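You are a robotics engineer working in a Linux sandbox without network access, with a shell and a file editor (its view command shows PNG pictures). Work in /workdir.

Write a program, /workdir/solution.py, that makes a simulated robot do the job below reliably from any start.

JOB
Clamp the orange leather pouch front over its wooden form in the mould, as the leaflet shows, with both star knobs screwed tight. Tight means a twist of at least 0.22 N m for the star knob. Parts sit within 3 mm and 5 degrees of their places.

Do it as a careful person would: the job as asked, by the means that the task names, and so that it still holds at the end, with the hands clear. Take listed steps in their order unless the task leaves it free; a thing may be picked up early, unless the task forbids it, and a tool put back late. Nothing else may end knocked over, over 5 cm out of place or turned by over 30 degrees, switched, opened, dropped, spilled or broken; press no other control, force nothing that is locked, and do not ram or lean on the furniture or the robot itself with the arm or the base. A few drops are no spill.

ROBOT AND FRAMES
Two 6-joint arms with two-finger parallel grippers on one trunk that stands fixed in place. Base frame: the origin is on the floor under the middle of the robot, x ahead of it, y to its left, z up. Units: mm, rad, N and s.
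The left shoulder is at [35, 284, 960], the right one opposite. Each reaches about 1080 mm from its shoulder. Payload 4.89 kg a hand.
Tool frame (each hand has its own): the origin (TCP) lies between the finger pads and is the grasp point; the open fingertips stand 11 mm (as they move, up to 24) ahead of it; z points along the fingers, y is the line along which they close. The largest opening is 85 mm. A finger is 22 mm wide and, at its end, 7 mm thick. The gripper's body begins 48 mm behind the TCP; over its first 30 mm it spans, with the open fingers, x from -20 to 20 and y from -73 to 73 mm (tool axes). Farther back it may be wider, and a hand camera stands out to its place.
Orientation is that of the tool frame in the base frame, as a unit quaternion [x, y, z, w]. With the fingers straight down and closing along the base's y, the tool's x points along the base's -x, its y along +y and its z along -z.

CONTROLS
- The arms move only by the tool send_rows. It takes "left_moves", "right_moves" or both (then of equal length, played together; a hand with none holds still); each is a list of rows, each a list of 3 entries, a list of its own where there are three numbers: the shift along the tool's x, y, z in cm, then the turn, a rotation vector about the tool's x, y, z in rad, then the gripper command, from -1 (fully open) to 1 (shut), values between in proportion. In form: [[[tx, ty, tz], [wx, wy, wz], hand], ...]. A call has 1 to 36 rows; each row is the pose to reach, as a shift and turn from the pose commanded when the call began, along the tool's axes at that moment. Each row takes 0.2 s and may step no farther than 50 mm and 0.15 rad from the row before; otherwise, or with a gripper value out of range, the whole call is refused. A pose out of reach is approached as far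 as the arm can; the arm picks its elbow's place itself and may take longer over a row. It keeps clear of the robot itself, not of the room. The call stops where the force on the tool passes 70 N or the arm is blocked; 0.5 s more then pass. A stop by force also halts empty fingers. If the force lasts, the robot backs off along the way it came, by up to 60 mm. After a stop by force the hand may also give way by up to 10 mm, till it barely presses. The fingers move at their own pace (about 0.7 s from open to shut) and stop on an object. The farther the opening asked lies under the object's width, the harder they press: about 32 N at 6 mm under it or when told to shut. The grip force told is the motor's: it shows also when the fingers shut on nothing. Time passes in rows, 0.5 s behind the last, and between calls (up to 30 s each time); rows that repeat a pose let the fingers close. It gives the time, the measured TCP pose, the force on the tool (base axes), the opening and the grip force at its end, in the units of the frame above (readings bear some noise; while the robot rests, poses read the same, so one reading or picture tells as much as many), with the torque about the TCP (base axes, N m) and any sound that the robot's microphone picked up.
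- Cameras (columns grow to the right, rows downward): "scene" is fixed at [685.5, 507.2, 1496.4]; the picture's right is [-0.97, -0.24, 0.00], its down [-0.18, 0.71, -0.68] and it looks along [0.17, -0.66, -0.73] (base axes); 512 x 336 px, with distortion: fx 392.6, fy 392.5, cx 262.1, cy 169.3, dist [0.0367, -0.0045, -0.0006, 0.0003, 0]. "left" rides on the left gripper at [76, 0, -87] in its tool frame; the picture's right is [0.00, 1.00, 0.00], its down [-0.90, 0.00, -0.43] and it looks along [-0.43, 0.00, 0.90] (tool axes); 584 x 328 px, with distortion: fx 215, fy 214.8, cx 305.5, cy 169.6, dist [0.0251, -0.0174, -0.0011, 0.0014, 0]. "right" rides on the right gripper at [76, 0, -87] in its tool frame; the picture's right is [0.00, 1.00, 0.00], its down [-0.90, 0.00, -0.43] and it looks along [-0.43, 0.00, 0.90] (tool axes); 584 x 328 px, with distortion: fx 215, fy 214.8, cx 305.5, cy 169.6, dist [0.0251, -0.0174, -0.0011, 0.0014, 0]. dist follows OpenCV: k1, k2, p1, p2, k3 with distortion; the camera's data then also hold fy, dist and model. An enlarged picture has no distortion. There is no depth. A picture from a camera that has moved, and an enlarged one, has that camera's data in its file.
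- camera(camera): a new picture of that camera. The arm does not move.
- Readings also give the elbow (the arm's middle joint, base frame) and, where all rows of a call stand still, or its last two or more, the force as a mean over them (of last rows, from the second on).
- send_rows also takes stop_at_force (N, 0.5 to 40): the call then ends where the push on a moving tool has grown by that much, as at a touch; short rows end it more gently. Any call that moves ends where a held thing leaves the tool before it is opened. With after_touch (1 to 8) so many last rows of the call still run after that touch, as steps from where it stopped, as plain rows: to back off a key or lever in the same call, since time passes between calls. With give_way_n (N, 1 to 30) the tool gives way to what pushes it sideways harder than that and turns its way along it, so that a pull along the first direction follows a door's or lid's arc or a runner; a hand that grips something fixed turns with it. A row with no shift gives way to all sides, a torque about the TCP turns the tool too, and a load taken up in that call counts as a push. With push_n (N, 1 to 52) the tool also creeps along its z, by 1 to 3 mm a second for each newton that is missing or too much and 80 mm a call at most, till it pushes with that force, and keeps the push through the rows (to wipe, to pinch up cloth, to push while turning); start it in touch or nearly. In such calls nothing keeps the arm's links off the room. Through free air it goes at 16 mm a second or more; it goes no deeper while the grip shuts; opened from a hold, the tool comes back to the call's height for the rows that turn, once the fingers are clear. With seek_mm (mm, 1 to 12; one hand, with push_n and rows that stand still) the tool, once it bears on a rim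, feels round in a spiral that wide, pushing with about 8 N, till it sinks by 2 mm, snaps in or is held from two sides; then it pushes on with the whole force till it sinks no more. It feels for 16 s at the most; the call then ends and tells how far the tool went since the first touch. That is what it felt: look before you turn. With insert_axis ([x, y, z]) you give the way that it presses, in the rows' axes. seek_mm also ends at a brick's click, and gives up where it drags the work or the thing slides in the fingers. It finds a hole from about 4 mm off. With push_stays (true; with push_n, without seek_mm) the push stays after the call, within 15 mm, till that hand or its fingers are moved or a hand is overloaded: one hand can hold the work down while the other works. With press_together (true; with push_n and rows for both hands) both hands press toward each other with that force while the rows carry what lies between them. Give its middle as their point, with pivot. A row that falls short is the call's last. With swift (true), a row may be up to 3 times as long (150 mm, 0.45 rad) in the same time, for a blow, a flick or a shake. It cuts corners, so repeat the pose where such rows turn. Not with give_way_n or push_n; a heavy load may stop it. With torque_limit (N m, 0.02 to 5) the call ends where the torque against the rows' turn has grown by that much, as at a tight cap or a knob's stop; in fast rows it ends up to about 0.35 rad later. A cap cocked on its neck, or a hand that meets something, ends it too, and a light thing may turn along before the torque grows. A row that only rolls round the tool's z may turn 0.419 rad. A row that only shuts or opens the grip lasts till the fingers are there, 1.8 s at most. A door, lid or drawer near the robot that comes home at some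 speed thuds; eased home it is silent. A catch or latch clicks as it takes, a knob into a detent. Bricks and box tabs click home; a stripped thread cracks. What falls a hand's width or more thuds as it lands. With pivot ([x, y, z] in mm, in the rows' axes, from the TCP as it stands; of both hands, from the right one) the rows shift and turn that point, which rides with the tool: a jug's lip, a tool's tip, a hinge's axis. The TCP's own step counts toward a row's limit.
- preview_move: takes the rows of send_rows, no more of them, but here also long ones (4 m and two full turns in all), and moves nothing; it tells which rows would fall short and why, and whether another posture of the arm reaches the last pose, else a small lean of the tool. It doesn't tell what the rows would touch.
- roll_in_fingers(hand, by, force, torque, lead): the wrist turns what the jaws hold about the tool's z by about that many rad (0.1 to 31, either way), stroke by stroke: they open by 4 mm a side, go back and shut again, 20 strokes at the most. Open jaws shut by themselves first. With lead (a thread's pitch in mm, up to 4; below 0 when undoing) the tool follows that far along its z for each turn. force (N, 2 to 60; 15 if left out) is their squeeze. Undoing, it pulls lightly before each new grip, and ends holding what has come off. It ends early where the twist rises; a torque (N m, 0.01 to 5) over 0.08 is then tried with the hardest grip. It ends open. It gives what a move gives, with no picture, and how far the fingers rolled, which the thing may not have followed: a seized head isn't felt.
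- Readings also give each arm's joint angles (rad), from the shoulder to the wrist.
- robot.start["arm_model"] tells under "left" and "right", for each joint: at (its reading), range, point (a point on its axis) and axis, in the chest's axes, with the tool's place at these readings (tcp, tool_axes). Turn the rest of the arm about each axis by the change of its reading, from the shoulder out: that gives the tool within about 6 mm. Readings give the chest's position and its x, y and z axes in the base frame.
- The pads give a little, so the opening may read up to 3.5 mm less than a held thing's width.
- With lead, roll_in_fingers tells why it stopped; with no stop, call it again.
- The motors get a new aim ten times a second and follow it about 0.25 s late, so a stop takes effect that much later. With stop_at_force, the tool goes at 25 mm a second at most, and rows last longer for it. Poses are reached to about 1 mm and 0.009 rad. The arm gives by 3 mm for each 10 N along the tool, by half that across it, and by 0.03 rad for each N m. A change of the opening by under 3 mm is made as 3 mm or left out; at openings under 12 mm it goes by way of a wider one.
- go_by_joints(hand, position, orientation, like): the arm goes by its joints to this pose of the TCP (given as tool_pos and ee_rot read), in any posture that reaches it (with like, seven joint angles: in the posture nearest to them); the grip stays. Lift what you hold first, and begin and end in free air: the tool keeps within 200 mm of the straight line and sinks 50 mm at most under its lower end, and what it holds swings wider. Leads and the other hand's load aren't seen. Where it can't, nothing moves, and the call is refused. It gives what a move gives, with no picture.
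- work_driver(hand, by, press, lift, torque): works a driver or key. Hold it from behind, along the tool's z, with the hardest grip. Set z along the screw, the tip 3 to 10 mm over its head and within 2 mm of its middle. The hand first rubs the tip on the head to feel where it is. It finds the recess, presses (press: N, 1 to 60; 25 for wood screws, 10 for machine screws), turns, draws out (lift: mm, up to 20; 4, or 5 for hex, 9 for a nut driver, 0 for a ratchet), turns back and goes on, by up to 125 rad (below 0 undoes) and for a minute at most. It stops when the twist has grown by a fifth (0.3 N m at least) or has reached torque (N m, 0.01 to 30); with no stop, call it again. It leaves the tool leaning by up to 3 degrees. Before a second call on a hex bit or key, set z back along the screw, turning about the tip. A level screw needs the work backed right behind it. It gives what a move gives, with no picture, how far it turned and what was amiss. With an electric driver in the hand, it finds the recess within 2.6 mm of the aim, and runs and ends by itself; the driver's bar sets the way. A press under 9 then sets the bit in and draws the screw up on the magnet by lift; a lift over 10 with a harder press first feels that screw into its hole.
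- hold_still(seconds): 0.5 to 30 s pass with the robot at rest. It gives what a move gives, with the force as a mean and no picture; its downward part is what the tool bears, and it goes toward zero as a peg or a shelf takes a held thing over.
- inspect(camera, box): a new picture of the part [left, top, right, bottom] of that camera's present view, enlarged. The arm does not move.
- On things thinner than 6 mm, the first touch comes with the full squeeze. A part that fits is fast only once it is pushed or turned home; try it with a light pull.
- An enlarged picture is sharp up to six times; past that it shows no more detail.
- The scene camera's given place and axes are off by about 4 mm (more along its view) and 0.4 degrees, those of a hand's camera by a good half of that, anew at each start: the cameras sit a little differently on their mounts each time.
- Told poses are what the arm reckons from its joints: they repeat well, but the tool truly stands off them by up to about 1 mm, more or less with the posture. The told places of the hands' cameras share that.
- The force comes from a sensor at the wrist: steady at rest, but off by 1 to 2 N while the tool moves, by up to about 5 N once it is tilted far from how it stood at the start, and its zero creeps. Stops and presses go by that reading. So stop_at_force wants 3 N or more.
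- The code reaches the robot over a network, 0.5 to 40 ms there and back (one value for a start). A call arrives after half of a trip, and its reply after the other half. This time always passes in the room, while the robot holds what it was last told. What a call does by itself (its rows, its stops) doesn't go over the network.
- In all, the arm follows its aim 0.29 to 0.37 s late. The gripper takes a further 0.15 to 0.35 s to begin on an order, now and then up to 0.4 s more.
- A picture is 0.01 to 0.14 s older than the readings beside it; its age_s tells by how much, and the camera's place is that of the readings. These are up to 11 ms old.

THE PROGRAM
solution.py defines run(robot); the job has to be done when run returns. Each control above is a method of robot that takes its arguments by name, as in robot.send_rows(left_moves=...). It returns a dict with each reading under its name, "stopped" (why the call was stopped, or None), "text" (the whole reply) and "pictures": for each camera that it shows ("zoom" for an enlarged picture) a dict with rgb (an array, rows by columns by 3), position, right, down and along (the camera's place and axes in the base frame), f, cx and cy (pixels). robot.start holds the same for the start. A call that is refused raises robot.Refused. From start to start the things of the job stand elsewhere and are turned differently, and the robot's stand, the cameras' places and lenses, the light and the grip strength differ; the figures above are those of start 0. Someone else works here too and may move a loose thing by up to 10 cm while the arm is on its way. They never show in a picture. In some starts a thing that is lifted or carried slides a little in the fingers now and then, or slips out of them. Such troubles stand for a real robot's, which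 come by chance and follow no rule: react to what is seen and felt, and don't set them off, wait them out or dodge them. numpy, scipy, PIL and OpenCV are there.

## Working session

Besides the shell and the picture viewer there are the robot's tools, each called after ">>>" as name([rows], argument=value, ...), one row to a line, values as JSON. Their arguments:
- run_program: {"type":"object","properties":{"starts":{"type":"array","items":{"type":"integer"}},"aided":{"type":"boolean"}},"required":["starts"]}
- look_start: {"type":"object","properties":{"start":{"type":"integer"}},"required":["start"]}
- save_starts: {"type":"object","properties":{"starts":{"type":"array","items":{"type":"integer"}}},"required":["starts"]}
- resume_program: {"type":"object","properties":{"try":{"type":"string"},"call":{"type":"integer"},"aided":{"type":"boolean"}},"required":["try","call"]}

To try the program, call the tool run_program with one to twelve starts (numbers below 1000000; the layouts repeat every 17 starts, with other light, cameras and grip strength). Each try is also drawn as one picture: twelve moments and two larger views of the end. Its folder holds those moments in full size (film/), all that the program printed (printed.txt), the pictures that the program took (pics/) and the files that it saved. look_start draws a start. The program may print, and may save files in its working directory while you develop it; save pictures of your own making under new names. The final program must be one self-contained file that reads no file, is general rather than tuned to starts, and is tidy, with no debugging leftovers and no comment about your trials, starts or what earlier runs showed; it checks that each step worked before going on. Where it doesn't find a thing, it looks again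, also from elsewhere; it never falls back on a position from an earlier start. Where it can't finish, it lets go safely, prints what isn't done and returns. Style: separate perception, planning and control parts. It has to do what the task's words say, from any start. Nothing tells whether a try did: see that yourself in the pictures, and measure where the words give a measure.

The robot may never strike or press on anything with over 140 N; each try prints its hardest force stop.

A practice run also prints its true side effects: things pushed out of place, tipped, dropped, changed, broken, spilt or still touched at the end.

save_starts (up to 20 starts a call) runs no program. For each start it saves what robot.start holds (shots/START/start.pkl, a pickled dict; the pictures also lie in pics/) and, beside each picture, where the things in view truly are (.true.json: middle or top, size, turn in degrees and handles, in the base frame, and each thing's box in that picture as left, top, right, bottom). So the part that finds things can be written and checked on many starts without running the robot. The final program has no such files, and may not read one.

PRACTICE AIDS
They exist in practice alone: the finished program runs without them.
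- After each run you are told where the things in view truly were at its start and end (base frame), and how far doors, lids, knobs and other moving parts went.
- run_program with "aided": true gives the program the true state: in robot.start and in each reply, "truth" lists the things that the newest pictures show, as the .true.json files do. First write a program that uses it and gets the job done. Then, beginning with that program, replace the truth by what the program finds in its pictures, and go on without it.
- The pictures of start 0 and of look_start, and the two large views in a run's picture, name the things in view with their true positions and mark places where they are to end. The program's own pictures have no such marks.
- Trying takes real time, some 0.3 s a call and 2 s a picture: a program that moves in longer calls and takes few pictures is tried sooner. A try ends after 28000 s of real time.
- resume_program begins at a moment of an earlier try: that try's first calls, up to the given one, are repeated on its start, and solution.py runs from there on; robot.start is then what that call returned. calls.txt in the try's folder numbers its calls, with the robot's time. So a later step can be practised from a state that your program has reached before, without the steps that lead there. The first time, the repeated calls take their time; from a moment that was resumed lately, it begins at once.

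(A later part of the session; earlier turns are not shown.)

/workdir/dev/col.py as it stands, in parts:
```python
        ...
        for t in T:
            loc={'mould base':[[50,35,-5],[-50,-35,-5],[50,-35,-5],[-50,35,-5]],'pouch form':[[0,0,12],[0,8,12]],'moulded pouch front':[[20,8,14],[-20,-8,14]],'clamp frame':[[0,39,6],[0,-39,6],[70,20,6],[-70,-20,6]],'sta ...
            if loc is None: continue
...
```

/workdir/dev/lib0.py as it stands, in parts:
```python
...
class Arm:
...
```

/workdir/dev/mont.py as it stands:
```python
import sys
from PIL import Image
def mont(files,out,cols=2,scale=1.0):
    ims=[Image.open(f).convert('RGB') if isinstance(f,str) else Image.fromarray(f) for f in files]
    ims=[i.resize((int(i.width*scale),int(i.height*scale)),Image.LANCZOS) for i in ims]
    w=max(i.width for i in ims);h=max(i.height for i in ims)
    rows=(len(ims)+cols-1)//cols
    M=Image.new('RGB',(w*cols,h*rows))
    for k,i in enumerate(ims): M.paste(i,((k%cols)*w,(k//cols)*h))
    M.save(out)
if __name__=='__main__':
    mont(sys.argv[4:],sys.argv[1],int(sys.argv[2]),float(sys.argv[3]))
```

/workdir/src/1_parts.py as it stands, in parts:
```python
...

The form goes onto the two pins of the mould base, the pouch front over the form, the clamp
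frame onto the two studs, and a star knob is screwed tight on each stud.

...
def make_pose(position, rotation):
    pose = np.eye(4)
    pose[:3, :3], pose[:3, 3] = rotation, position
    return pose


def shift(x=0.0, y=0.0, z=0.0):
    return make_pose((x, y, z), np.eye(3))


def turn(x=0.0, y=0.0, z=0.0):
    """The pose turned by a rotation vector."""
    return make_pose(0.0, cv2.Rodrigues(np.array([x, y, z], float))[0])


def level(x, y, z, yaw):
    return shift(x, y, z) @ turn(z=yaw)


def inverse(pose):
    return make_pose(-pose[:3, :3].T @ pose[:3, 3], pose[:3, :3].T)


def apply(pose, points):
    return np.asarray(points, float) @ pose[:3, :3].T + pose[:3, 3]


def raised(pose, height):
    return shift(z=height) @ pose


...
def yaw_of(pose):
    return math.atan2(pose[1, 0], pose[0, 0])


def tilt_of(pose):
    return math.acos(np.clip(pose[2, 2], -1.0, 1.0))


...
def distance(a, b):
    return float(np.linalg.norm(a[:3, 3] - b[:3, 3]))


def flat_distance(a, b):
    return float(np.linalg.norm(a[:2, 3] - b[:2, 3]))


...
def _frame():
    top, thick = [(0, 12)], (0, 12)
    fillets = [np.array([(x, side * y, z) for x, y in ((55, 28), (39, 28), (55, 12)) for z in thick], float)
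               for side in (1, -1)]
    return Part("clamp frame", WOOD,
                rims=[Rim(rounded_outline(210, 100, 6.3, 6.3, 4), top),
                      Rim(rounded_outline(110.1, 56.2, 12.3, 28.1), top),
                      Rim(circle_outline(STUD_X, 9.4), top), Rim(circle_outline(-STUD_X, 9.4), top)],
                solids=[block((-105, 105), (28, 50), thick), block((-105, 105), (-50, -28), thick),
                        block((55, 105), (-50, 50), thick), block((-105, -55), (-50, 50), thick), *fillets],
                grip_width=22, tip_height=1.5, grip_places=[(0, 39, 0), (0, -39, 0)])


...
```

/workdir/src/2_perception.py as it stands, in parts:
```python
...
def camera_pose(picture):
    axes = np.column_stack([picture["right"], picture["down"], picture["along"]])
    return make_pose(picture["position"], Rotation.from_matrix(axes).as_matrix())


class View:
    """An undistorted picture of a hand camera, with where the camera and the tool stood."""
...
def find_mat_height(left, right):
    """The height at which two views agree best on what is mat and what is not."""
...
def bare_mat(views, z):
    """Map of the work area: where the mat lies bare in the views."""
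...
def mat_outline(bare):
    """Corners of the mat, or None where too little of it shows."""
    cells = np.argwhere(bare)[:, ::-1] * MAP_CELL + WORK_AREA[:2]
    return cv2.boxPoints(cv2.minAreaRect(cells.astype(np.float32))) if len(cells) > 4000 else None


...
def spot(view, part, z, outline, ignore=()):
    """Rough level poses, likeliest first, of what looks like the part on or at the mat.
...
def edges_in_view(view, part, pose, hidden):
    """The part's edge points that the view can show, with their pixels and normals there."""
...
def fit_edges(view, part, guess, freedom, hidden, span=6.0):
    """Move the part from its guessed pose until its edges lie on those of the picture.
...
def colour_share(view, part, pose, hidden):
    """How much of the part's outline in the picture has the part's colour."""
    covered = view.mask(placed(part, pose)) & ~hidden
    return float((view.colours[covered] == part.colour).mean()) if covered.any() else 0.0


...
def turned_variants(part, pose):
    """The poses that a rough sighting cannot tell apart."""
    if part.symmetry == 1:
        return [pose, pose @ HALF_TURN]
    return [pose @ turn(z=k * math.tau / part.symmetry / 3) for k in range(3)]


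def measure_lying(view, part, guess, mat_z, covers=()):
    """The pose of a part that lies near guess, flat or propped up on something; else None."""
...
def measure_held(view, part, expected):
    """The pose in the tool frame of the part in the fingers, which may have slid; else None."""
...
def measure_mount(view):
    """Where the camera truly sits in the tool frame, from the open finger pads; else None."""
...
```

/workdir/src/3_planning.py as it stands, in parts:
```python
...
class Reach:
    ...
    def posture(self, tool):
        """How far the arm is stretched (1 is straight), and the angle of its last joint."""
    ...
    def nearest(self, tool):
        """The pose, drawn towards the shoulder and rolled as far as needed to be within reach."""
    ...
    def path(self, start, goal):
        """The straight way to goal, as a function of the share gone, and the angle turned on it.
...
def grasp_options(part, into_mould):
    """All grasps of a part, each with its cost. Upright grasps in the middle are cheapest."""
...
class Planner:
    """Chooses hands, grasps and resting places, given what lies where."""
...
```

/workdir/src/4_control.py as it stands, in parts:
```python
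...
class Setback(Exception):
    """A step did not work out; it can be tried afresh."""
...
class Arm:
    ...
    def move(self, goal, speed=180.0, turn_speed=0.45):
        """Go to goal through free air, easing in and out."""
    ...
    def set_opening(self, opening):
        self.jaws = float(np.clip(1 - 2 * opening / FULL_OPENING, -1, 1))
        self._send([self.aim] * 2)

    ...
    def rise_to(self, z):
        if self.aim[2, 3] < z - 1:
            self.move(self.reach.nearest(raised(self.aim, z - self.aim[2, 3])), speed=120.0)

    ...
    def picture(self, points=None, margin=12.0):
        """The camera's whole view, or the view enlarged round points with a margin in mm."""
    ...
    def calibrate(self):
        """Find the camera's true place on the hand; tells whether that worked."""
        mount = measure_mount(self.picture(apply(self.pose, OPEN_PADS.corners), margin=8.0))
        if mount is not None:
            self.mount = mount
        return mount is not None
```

```bash
cd /workdir; cat > dev/dv.py <<'E'
import sys,glob,types,pickle,json,time
import numpy as np, cv2
sys.path.insert(0,'/workdir/dev')
from mont import mont
def load():
    m=types.ModuleType('sol'); sys.modules['sol']=m
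    src=''.join(open(f).read() for f in sorted(glob.glob('/workdir/src/[1-5]_*.py')))
    open('/tmp/sol_built.py','w').write(src)
    exec(compile(src,'/tmp/sol_built.py','exec'),m.__dict__)
    return m
S=load()
globals().update({k:v for k,v in S.__dict__.items() if not k.startswith('__')})
PARTS={'mould base':S.BASE,'pouch form':S.FORM,'moulded pouch front':S.POUCH,'clamp frame':S.FRAME,'star knob':S.KNOB}
PAL=np.array([[0,0,0],[255,0,255],[0,160,0],[200,200,200],[230,200,90],[255,80,0],[40,40,160]],np.uint8)
def overlay(view,things,scale=2):
    im=cv2.resize(view.image.astype(np.uint8),None,fx=scale,fy=scale,interpolation=cv2.INTER_CUBIC)
    for t in things:
        part,pose=t[:2]; col=t[2] if len(t)>2 else (255,0,255)
        if pose is None: continue
        _,px,_,_,_=S.edges_in_view(view,part,pose,view.gripper)
        for p in px: cv2.circle(im,tuple(((p+.5)*scale-.5).round().astype(int).tolist()),1,col,-1)
    return im
def undist(pic):
    if 'dist' not in pic: return pic
    K=np.array([[pic['f'],0,pic['cx']-.5],[0,pic['fy'],pic['cy']-.5],[0,0,1]]); K2=K.copy(); K2[1,1]=pic['f']
    q=dict(pic); q['rgb']=cv2.undistort(pic['rgb'],K,pic['dist'],None,K2); return q
def truth_pose(t):
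    return S.level(t['centre'][0],t['centre'][1],t['foot_top_z'][0],np.radians(t['yaw']))
def pstr(p):
    if p is None: return 'None'
    return '(%.2f %.2f %.2f yaw %.2f tilt %.2f)'%(*p[:3,3],np.degrees(S.yaw_of(p)),np.degrees(S.tilt_of(p)))
E
cat > dev/t1.py <<'E'
from dv import *
for n in range(17):
    s=pickle.load(open(f'/workdir/shots/{n}/start.pkl','rb'))
    for side in('left','right'):
        a=Arm.__new__(Arm); 
        class R: start=s
        a=Arm(R,side)
        if n<2: print(side,a.reach.__dict__,a.reach.posture(a.pose),s[side+'_joint angles'])
ims=[]
for n in (4,6,10):
    o=pickle.load(open(f'/workdir/runs/008_start{n}/out.pkl','rb'))
    print(o['base'])
    for side in('left','right'):
        p=o[side+'_both']; tool=make_pose(*p['tool'])
        v=View(p,camera_pose(p),tool,85)
        t=time.time(); m=measure_mount(v); print(side,'mount',None if m is None else (m[:3,3].round(2)),time.time()-t)
        told=inverse(tool)@camera_pose(p)
        for p in o[side+'_views']:
            tool=camera_pose(p)@inverse(told)
            v=View(p,tool@m,tool,85)
            g=truth_pose(o['base'])@shift(4,-3,0)@turn(z=0.04+np.pi)
            t=time.time(); r=measure_lying(v,BASE,g,752); print('  ',pstr(r),'%.2fs'%(time.time()-t))
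            if n==4 and r is not None: ims.append(overlay(v,[(BASE,r)]+[(STUD,r@s,(0,255,0)) for s in STUDS]))
mont(ims[:6],'/tmp/o.png',2,0.8)
E
cd dev; python3 t1.py
```

```text
left {'shoulder': array([ 60. , 420.1, 960. ]), 'length': np.float64(816.9708450916629), 'side_offset': np.float64(-134.05079000000003), 'hand_length': np.float64(242.19671580328418), 'wrist_offset': np.float64(-99.73102533910192), 'roll_sign': np.float64(-1.0), 'roll_limit': np.float64(2.93433), 'roll_zero': np.float64(-5.700021870055916e-05)} (np.float64(0.7001408242843788), np.float64(0.17977000000000043)) [0.18, 0.188, 0.0, 1.592, 1.782, 1.571, 0.18]
right {'shoulder': array([  60. , -419.9,  960. ]), 'length': np.float64(816.8811419365521), 'side_offset': np.float64(134.00437999999997), 'hand_length': np.float64(242.0), 'wrist_offset': np.float64(-99.99134574489108), 'roll_sign': np.float64(1.0), 'roll_limit': np.float64(2.93433), 'roll_zero': np.float64(-0.0004198755901117235)} (np.float64(0.6856026638263522), np.float64(-0.04659999999999975)) [-0.049, 0.086, 0.0, 1.632, 1.719, 1.571, -0.047]
left {'shoulder': array([ 60. , 420.1, 960.1]), 'length': np.float64(817.0352096611807), 'side_offset': np.float64(-133.98380000000003), 'hand_length': np.float64(242.10000000000002), 'wrist_offset': np.float64(-99.99436022103309), 'roll_sign': np.float64(-1.0), 'roll_limit': np.float64(2.93433), 'roll_zero': np.float64(0.00016186654490873975)} (np.float64(0.6419140323573721), np.float64(0.24922999999999984)) [0.25, 0.122, 0.0, 1.749, 1.873, 1.571, 0.25]
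right {'shoulder': array([  60. , -419.9,  960.1]), 'length': np.float64(817.04990514294), 'side_offset': np.float64(134.00359999999998), 'hand_length': np.float64(242.24293021362809), 'wrist_offset': np.float64(-99.76317484781221), 'roll_sign': np.float64(1.0), 'roll_limit': np.float64(2.93433), 'roll_zero': np.float64(-4.1971133495438684e-05)} (np.float64(0.5887592880088647), np.float64(-0.10925999999999991)) [-0.105, 0.04, 0.0, 1.885, 1.927, 1.574, -0.11]
{'name': 'mould base', 'centre': [670.0, -24.0, 775.0], 'size': [220.0, 110.0, 47.0], 'yaw': 127.0, 'tilt': 0, 'foot_top_z': [752.0, 799.0]}
left mount [ 74.92   1.26 -82.84] 0.00715184211730957
   (668.79 -23.10 752.13 yaw 126.67 tilt 0.00) 0.05s
   (668.95 -24.12 752.05 yaw 126.69 tilt 0.00) 0.04s
   (670.15 -23.33 751.87 yaw 126.67 tilt 0.00) 0.04s
   (669.85 -22.81 751.96 yaw 126.75 tilt 0.00) 0.04s
   (669.87 -23.72 752.38 yaw 126.78 tilt 0.00) 0.04s
   (668.98 -24.01 752.44 yaw 126.59 tilt 0.00) 0.04s
right mount [ 73.84  -2.79 -85.81] 0.019732952117919922
   (670.63 -24.20 751.80 yaw 126.98 tilt 0.00) 0.04s
   (670.29 -23.56 751.50 yaw 127.02 tilt 0.00) 0.04s
   (669.73 -24.22 751.73 yaw 126.97 tilt 0.00) 0.04s
   (669.30 -24.43 751.53 yaw 127.10 tilt 0.00) 0.04s
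   (668.96 -23.91 752.04 yaw 127.23 tilt 0.00) 0.04s
   (670.36 -22.95 751.91 yaw 127.06 tilt 0.00) 0.04s
{'name': 'mould base', 'centre': [625.0, -6.0, 775.0], 'size': [220.0, 110.0, 47.0], 'yaw': 103.0, 'tilt': 0, 'foot_top_z': [752.0, 799.0]}
left mount [ 76.33  -0.52 -89.27] 0.005959987640380859
   (625.79 -8.30 752.63 yaw 103.09 tilt 0.00) 0.04s
   (625.97 -7.08 752.80 yaw 103.04 tilt 0.00) 0.04s
   (624.46 -6.65 752.57 yaw 103.06 tilt 0.00) 0.04s
   (623.86 -7.81 752.33 yaw 103.08 tilt 0.00) 0.04s
   (624.26 -6.50 753.18 yaw 103.11 tilt 0.00) 0.04s
   (625.94 -6.64 753.04 yaw 102.96 tilt 0.00) 0.04s
right mount [ 71.93   1.21 -84.84] 0.025374650955200195
   (625.25 -5.90 752.24 yaw 103.02 tilt 0.00) 0.04s
   (624.50 -5.88 752.05 yaw 102.98 tilt 0.00) 0.04s
   (624.42 -6.35 752.01 yaw 102.98 tilt 0.00) 0.04s
   (624.98 -6.62 751.89 yaw 103.04 tilt 0.00) 0.04s
   (623.95 -6.47 752.14 yaw 103.05 tilt 0.00) 0.04s
   (624.50 -5.44 751.96 yaw 102.89 tilt 0.00) 0.04s
{'name': 'mould base', 'centre': [641.0, -74.0, 775.0], 'size': [220.0, 110.0, 47.0], 'yaw': -63.0, 'tilt': 0, 'foot_top_z': [752.0, 799.0]}
left mount [ 75.97   0.49 -86.53] 0.005514383316040039
   (641.48 -74.50 753.38 yaw -63.48 tilt 0.00) 0.04s
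   (641.37 -73.69 753.47 yaw -63.53 tilt 0.00) 0.04s
   (640.58 -73.61 753.32 yaw -63.48 tilt 0.00) 0.04s
   (640.36 -74.11 753.43 yaw -63.46 tilt 0.00) 0.04s
   (640.58 -73.77 753.36 yaw -63.43 tilt 0.00) 0.04s
   (641.40 -73.72 752.80 yaw -63.68 tilt 0.00) 0.04s
right mount [ 76.8    0.57 -88.55] 0.004988193511962891
   (640.09 -73.56 751.99 yaw -63.39 tilt 0.00) 0.04s
   (640.34 -73.77 752.01 yaw -63.38 tilt 0.00) 0.04s
   (640.52 -72.98 752.22 yaw -63.37 tilt 0.00) 0.04s
   (640.12 -73.23 752.19 yaw -63.33 tilt 0.00) 0.04s
   (639.95 -73.53 751.82 yaw -63.32 tilt 0.00) 0.04s
   (640.13 -73.37 752.08 yaw -63.57 tilt 0.00) 0.04s
```

View /tmp/o.png

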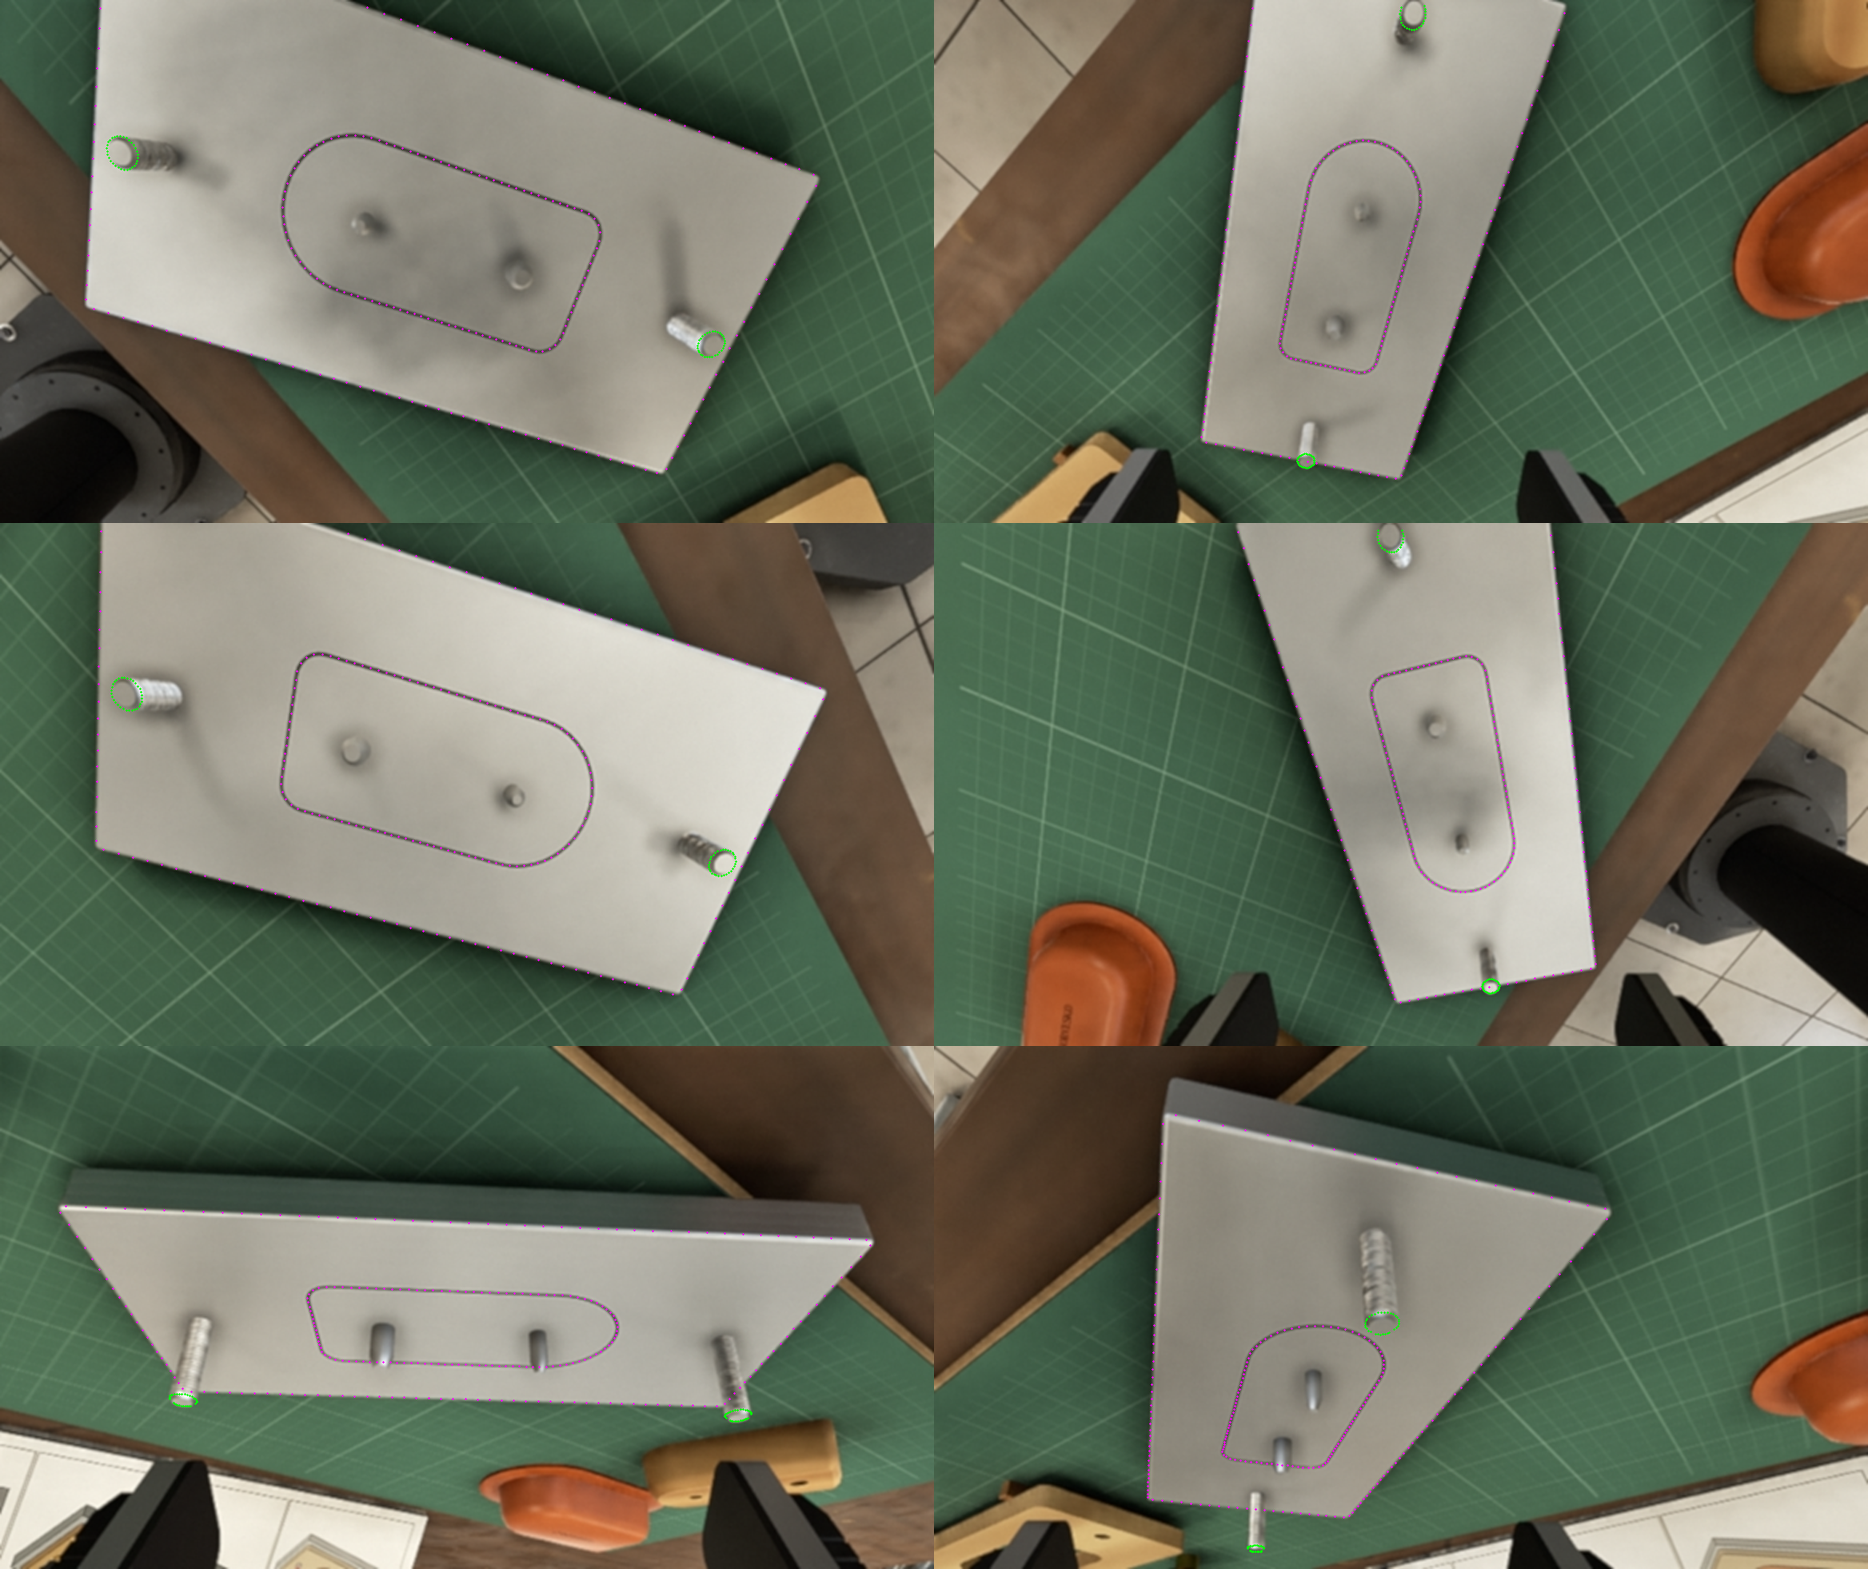

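```bash
cd /workdir/dev; cat > t2.py <<'E'
from dv import *
o=pickle.load(open('geo4.pkl','rb'))
T=json.load(open('/workdir/shots/4/pics/000_scene.true.json'))['things']
o8=pickle.load(open(f'/workdir/runs/008_start4/out.pkl','rb'))
M={};TOLD={}
for side in('left','right'):
    p=o8[side+'_both']; tool=make_pose(*p['tool'])
    M[side]=measure_mount(View(p,camera_pose(p),tool,85)); TOLD[side]=inverse(tool)@camera_pose(p)
ims=[]
for name,vs in o.items():
    part=PARTS[name]
    if part is BASE: continue
    ts=[t for t in T if t['name']==name]
    print(name,[(t['centre'],t['yaw']) for t in ts])
    for k,p in enumerate(vs):
        side=p['side']; tool=camera_pose(p)@inverse(TOLD[side])
        v=View(p,tool@M[side],tool,85)
        g=truth_pose(ts[0])@shift(4,-3,0)@turn(z=0.04+np.pi)
        t=time.time(); r=measure_lying(v,part,g,752); dt=time.time()-t
        f=fit_edges(v,part,r,LYING_ANYHOW,v.gripper,1) if r is not None else None
        print('  ',pstr(r),'%.2fs'%dt, f and (round(f.support,2),round(f.in_view,2),round(colour_share(v,part,r,v.gripper),2)))
        if k in(0,1,4): ims.append(overlay(v,[(part,r)]))
mont(ims,'/tmp/o.png',3,0.55)
ims=[]
for f,key,part in (('exp5','form_held',FORM),('exp5','form_over',FORM),('exp5','pouch_held',POUCH),('exp5','pouch_over',POUCH),('exp7','frame_held',FRAME),('exp7','knob_held',KNOB),('exp7','knob_over',KNOB),('exp7','form_over',FORM)):
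    p=undist(pickle.load(open(f+'.pkl','rb'))[key]); side=p['side']; tool=camera_pose(p)@inverse(TOLD[side])
    v=View(p,tool@M[side],tool,p['gap'])
    best=None
    for g,c in grasp_options(part,True):
        if c<0.3:
            t=time.time(); r=measure_held(v,part,inverse(g)); dt=time.time()-t
            if r is not None:
                ff=fit_edges(v,part,tool@r,IN_FINGERS,v.gripper,1)
                print(key,pstr(inverse(r)),round(ff.support,2),round(ff.in_view,2),'%.2f'%dt)
                if best is None or ff.support>best[0]: best=(ff.support,r)
    im=overlay(v,[(part,tool@best[1])] if best else [],3)
    m=cv2.resize(v.gripper.astype(np.uint8),None,fx=3,fy=3,interpolation=0); cs,_=cv2.findContours(m,cv2.RETR_LIST,cv2.CHAIN_APPROX_NONE); cv2.drawContours(im,cs,-1,(0,255,255),1)
    ims.append(im[300:,400:1400])
mont(ims,'/tmp/o2.png',3,0.62)
E
python3 t2.py
```

```text
pouch form [([693.0, 187.0, 764.0], -22.0)]
   (692.21 187.59 752.70 yaw -22.28 tilt 0.00) 0.04s (1.0, np.float64(1.0), 0.95)
   (692.76 186.81 752.75 yaw -22.36 tilt 0.00) 0.04s (1.0, np.float64(1.0), 0.94)
   (693.17 187.85 752.48 yaw -22.33 tilt 0.00) 0.05s (1.0, np.float64(1.0), 0.96)
   (692.80 188.22 753.05 yaw -22.26 tilt 0.00) 0.04s (1.0, np.float64(1.0), 0.94)
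   (692.22 187.30 752.93 yaw -22.31 tilt 0.00) 0.04s (1.0, np.float64(1.0), 0.96)
   (691.80 188.12 752.91 yaw -22.69 tilt 0.00) 0.04s (1.0, np.float64(1.0), 0.98)
moulded pouch front [([806.0, 179.0, 766.0], -90.0)]
   (805.25 180.49 752.42 yaw -90.54 tilt 0.00) 0.04s (1.0, np.float64(1.0), 0.96)
   (805.09 180.54 752.35 yaw -90.53 tilt 0.00) 0.05s (1.0, np.float64(1.0), 0.96)
   (805.14 180.23 753.29 yaw -90.58 tilt 0.00) 0.04s (0.97, np.float64(0.78), 0.95)
   (805.04 180.27 752.41 yaw -90.57 tilt 0.00) 0.03s (1.0, np.float64(1.0), 0.95)
   (805.71 179.46 752.56 yaw -90.60 tilt 0.00) 0.03s (0.95, np.float64(1.0), 0.89)
   (804.99 180.11 752.88 yaw -90.53 tilt 0.00) 0.04s (0.99, np.float64(1.0), 0.75)
clamp frame [([703.0, -290.0, 768.0], -90.0)]
   (703.61 -289.88 762.84 yaw -90.14 tilt 0.00) 0.05s (1.0, np.float64(0.77), 0.95)
   (703.03 -289.65 762.55 yaw -90.14 tilt 0.00) 0.06s (1.0, np.float64(1.0), 0.97)
   (702.84 -290.54 762.72 yaw -90.13 tilt 0.00) 0.05s (1.0, np.float64(0.77), 0.96)
   (703.60 -291.00 762.83 yaw -90.16 tilt 0.00) 0.05s (1.0, np.float64(0.98), 0.97)
   (702.09 -289.46 762.41 yaw -90.08 tilt 0.00) 0.05s (1.0, np.float64(1.0), 0.85)
star knob [([809.0, -251.0, 764.0], -90.0), ([808.0, -331.0, 764.0], -90.0)]
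   (808.77 -251.23 752.05 yaw 89.69 tilt 0.00) 0.05s (1.0, np.float64(1.0), 0.87)
   (808.25 -250.96 752.06 yaw 90.74 tilt 0.00) 0.05s (0.99, np.float64(1.0), 0.83)
   (808.05 -250.93 752.09 yaw 89.95 tilt 0.00) 0.05s (1.0, np.float64(1.0), 0.85)
   (808.56 -250.63 752.06 yaw 89.78 tilt 0.00) 0.05s (1.0, np.float64(1.0), 0.83)
   (808.71 -249.60 752.03 yaw 89.77 tilt 0.00) 0.05s (0.95, np.float64(1.0), 0.82)
form_held (-1.33 0.11 26.44 yaw -179.94 tilt 179.34) 0.98 0.81 0.01
form_over (-1.51 0.02 26.92 yaw 179.89 tilt 179.85) 1.0 0.8 0.03
pouch_held (-13.38 -0.06 27.36 yaw -178.60 tilt 179.49) 0.94 0.68 0.09
pouch_over (-13.74 -0.07 27.93 yaw -178.64 tilt 179.58) 0.95 0.67 0.08
frame_held (0.08 39.36 28.64 yaw 179.73 tilt 179.29) 1.0 0.53 0.02
frame_held (-0.07 -39.35 28.64 yaw -0.27 tilt 179.30) 0.82 0.53 0.54
knob_held (-0.89 -0.14 34.92 yaw -149.77 tilt 178.88) 1.0 0.73 0.01
knob_held (-0.33 -0.84 34.98 yaw -89.80 tilt 178.95) 1.0 0.73 0.01
knob_held (0.58 -0.68 34.98 yaw -29.73 tilt 179.04) 1.0 0.73 0.01
knob_held (0.89 0.14 34.92 yaw 30.23 tilt 178.88) 1.0 0.73 0.01
knob_held (0.33 0.84 34.98 yaw 90.20 tilt 178.95) 1.0 0.73 0.01
knob_held (-0.58 0.68 34.98 yaw 150.27 tilt 179.04) 1.0 0.73 0.01
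knob_over (-0.76 -0.05 34.94 yaw -149.62 tilt 179.17) 0.99 0.73 0.01
knob_over (-0.36 -0.68 34.97 yaw -89.66 tilt 179.14) 0.99 0.73 0.01
knob_over (0.43 -0.61 34.98 yaw -29.61 tilt 179.27) 0.99 0.73 0.01
knob_over (0.76 0.05 34.94 yaw 30.38 tilt 179.17) 0.99 0.73 0.01
knob_over (0.36 0.68 34.97 yaw 90.34 tilt 179.14) 0.99 0.73 0.01
knob_over (-0.43 0.61 34.98 yaw 150.39 tilt 179.27) 0.99 0.73 0.01
form_over (-1.13 0.04 26.70 yaw -179.83 tilt 179.95) 0.98 0.81 0.01
```

View /tmp/o.png

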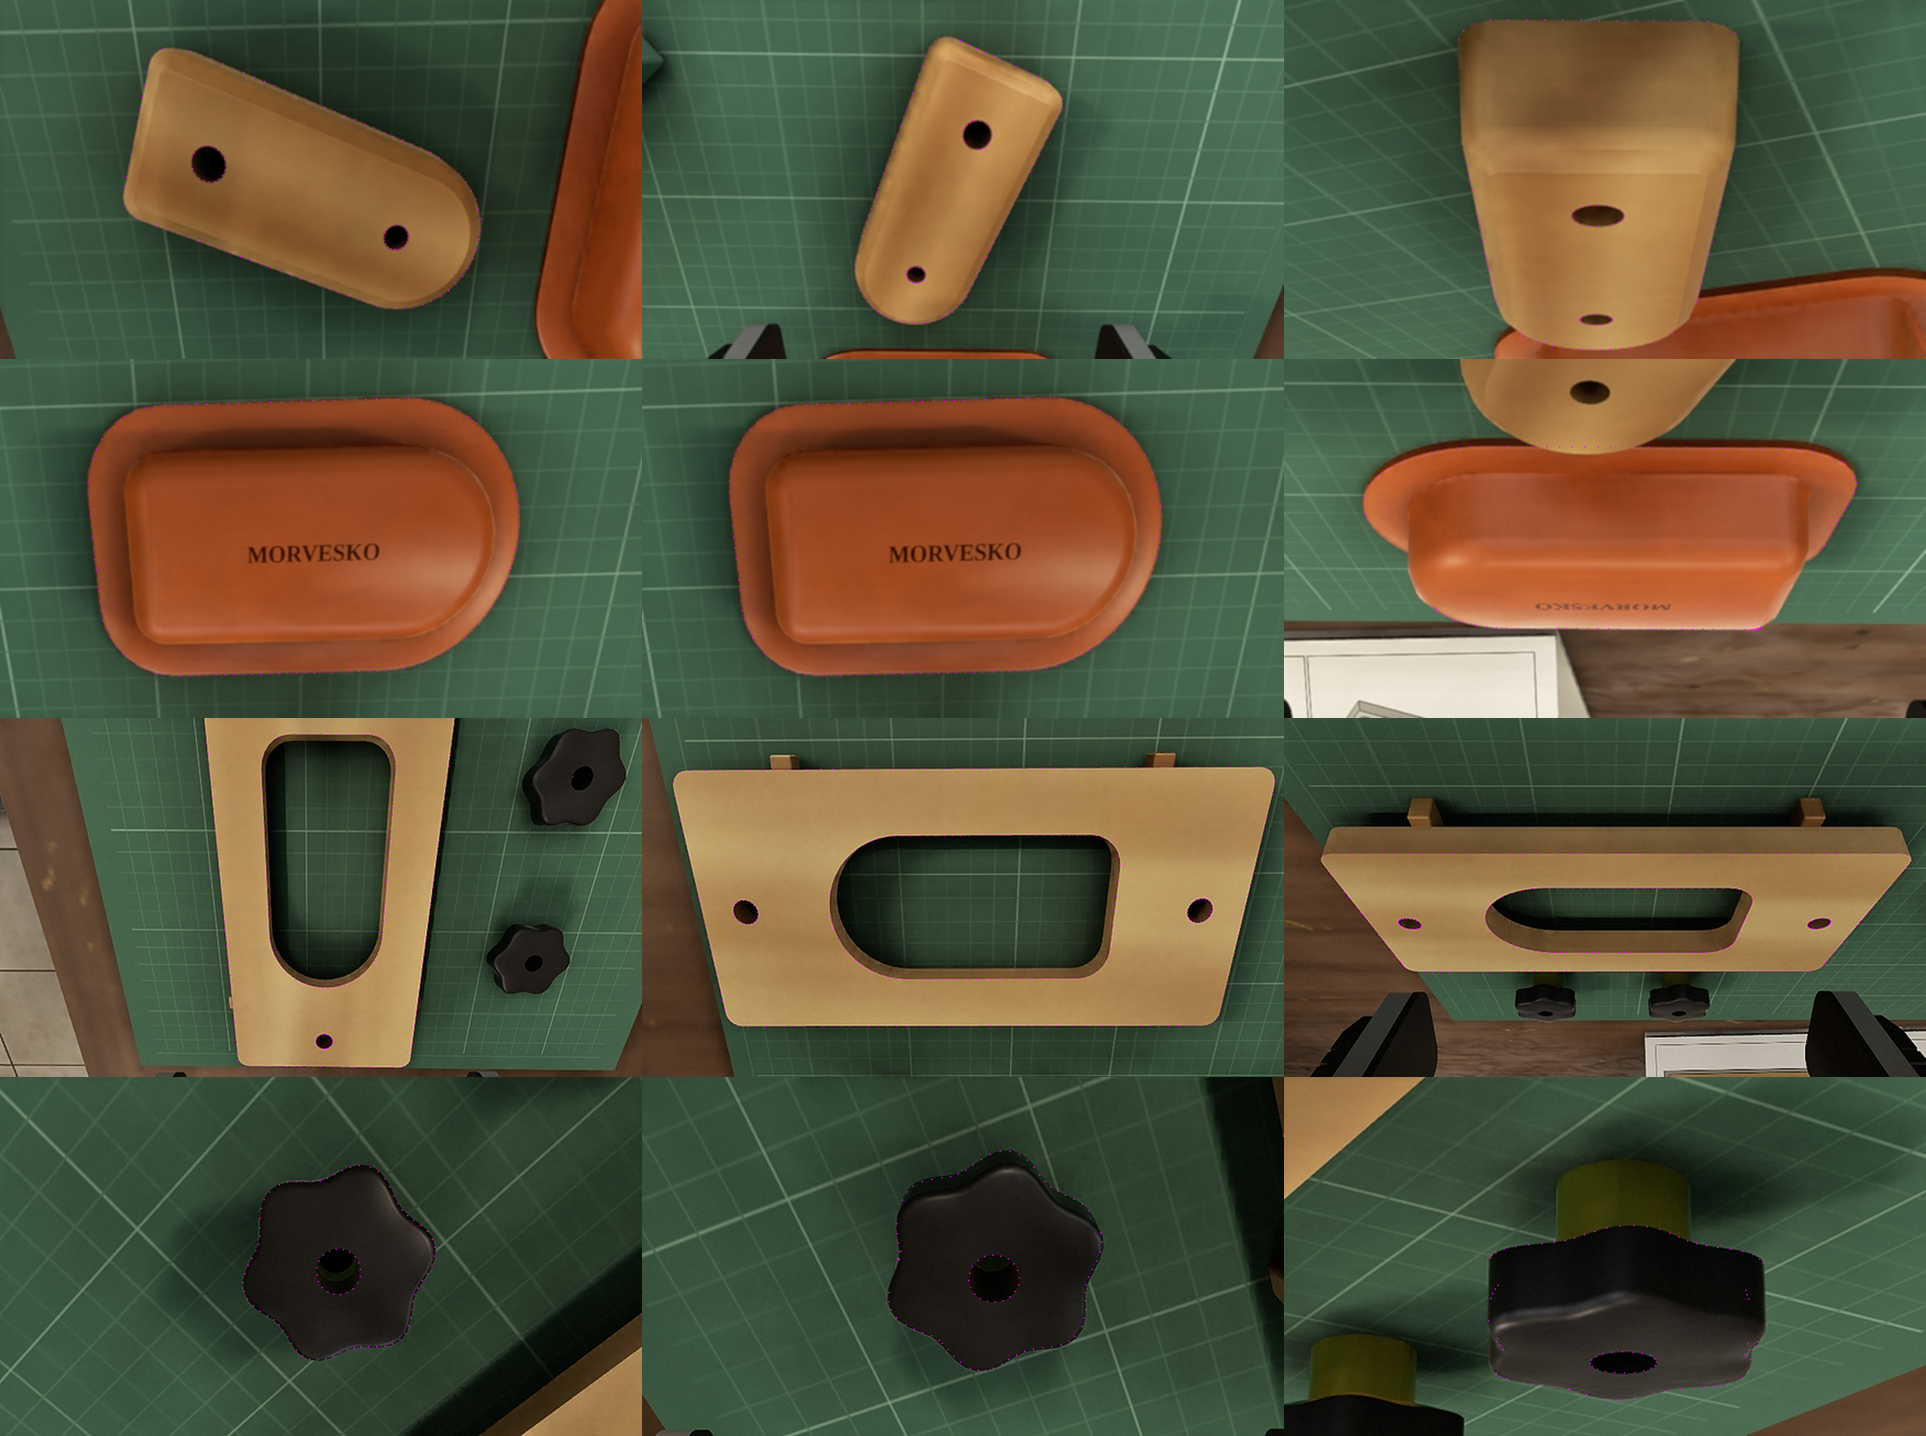

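View /tmp/o2.png

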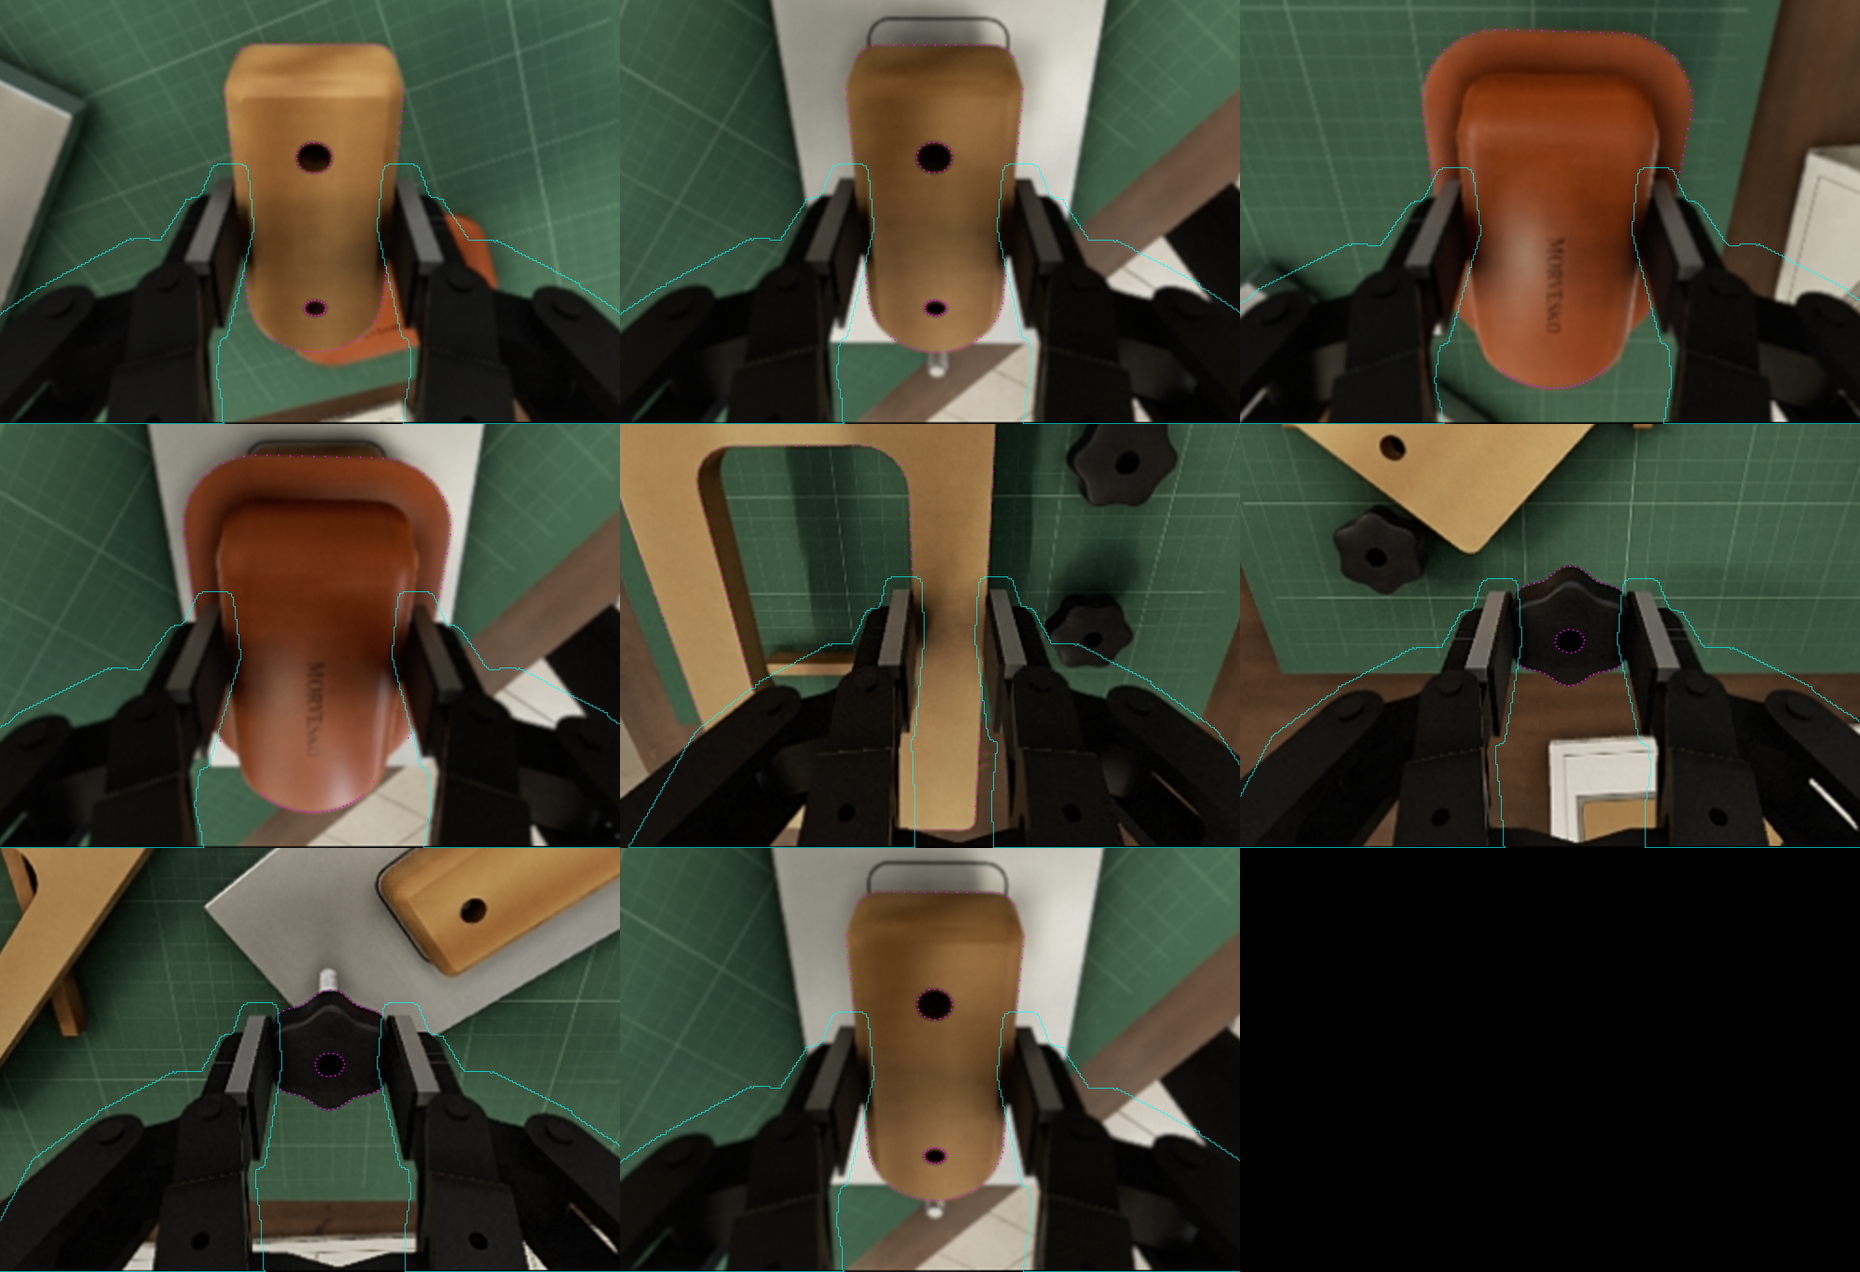

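```bash
cd /workdir; cat > src/5_job.py <<'E'


# ======================================================================================
# The job
# ======================================================================================

TRAVEL_HEIGHT = 115.0   # of the TCP over the mat while the hand is empty
HOVER_HEIGHT = 53.0     # of a part's underside over the mat before it goes into the mould
TIGHTENING_TORQUE = 0.32
MAX_SETBACKS = 30
PART_COUNTS = {FRAME: 1, POUCH: 1, FORM: 1, KNOB: 2}
OTHER_SIDE = {"left": "right", "right": "left"}

# Places to look over the mat from, for the left hand: x, y, z, heading and lean.
VANTAGES = ((630, 200, 1130, 0.0, -0.2), (760, 300, 1060, 0.0, 0.1), (700, 150, 1080, -1.2, 0.0),
            (520, 260, 1100, 0.0, 0.1))
PARKING = (470, 430, 1020, 0.0, 0.0)


def station(side, x, y, z, heading, lean):
    """A tool pose that is given for the left hand, mirrored for the right one."""
    sign = 1 if side == "left" else -1
    return level(x, sign * y, z, sign * heading) @ POINTING_DOWN @ turn(y=lean)


@dataclass(eq=False)
class Thing:
    part: Part
    pose: np.ndarray


class Job:
    """Keeps track of what lies where, and takes the leaflet's steps in their order."""

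    def __init__(self, robot):
        self.robot = robot
        self.arms = {side: Arm(robot, side) for side in OTHER_SIDE}
        self.mat_z = self.mat = self.bare = None
        self.base = None
        self.loose = []     # things that lie about
        self.mounted = []   # parts that sit in the mould, from the bottom up
        self.knobs = {}     # for each stud with a knob on it, whether that is tight
        self.carried = None  # the arm, the thing as it lay, and its pose in the tool frame

    # ---- what is known ----

    def mould_things(self):
        things = [(part, self.base @ SEATS[part]) for part in self.mounted]
        return things + [(KNOB, self.knob_seat(stud)) for stud in self.knobs]

    def knob_seat(self, stud):
        return self.base @ STUDS[stud] @ shift(z=KNOB_SEAT)

    def planner(self, without=None):
        obstacles = [(BASE, self.base), *((STUD, self.base @ stud) for stud in STUDS), *self.mould_things()]
        obstacles += [(thing.part, thing.pose) for thing in self.loose if thing is not without]
        return Planner({side: arm.reach for side, arm in self.arms.items()}, obstacles, self.mat_z)

    def missing(self, part):
        in_mould = len(self.knobs) if part is KNOB else self.mounted.count(part)
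        return PART_COUNTS[part] - in_mould - sum(thing.part is part for thing in self.loose)

    def is_seated(self, part, pose, slack=1.0):
        off = inverse(self.base @ SEATS[part]) @ pose
        return np.linalg.norm(off[:3, 3]) < 2.2 * slack and tilt_of(off) < 0.035 * slack and abs(yaw_of(off)) < 0.05

    # ---- getting about ----

    def park(self, arm):
        goal = station(arm.side, *PARKING)
        if distance(arm.aim, goal) > 10:
            self.travel(arm, goal)

    def take_arm(self, side):
        self.park(self.arms[OTHER_SIDE[side]])
        return self.arms[side]

    def travel(self, arm, goal):
        if self.mat_z is not None:
            arm.rise_to(self.mat_z + TRAVEL_HEIGHT)
        arm.move(arm.reach.nearest(goal), speed=220.0, turn_speed=0.65)

    def go_over(self, arm, tool, height=TRAVEL_HEIGHT):
        self.travel(arm, raised(tool, max(self.mat_z + height - tool[2, 3], 50.0)))

    # ---- looking ----

    def survey(self, needed=None):
        """Look over the mat from one vantage after another till the base and what is needed are found."""
        self.loose = []
        for vantage in VANTAGES:
            for arm in self.arms.values():
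                self.travel(arm, station(arm.side, *vantage))
                if not arm.calibrated:
                    arm.set_opening(FULL_OPENING)
                    arm.calibrate()
            views = {arm: arm.picture() for arm in self.arms.values()}
            if self.mat is None:
                self.find_mat(list(views.values()))
            if self.mat is not None:
                self.find_things(views)
                if self.base is not None and not any(self.missing(part) for part in needed or PART_COUNTS):
                    return
        if self.base is None:
            raise Setback("the mould base is not to be seen")

    def find_mat(self, views):
        z = find_mat_height(*views)
        self.bare = bare_mat(views, z)
        self.mat = mat_outline(self.bare)
        self.mat_z = None if self.mat is None else z

    def find_things(self, views):
        if self.base is None and any(self.find_mould(arm, view) for arm, view in views.items()):
            self.mat_z = self.base[2, 3]
            self.bare = bare_mat(list(views.values()), self.mat_z)
        for part in PART_COUNTS:
            sightings = [(rank, flat_distance(guess, arm.pose), arm, guess) for arm, view in views.items()
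                         for rank, guess in enumerate(spot(view, part, self.mat_z, self.mat)[:5])]
            for *_, arm, guess in sorted(sightings, key=lambda s: s[0] * 100 + s[1]):
                if self.missing(part) and not self.is_known(part, guess):
                    pose = self.measure(arm, part, guess)
                    if pose is not None and not self.is_known(part, pose):
                        self.loose.append(Thing(part, pose))

    def is_known(self, part, pose):
        known = [(thing.part, thing.pose) for thing in self.loose]
        known += self.mould_things() if self.base is not None else []
        return any(other is part and flat_distance(pose, there) < 25 for other, there in known)

    def measure(self, arm, part, guess, covers=()):
        view = arm.picture(apply(guess, part.corners), margin=20.0)
        return measure_lying(view, part, guess, self.mat_z, covers)

    def find_mould(self, arm, view):
        """Search the view for the mould; tells whether it was found."""
        part, seat = (FRAME, SEATS[FRAME]) if FRAME in self.mounted else (BASE, shift())
        ignore = (DARK, LEATHER) if part is FRAME else (WOOD, LEATHER) if self.mounted else ()
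        for guess in spot(view, part, self.mat_z + seat[2, 3], self.mat, ignore)[:3]:
            guess = guess @ inverse(seat)
            closer = arm.picture(apply(guess, BASE.corners), margin=20.0)
            if any(self.locate_mould(closer, pose, span=9) for pose in turned_variants(BASE, guess)):
                return True
        return False
E
echo
```

```text
(no output)
```

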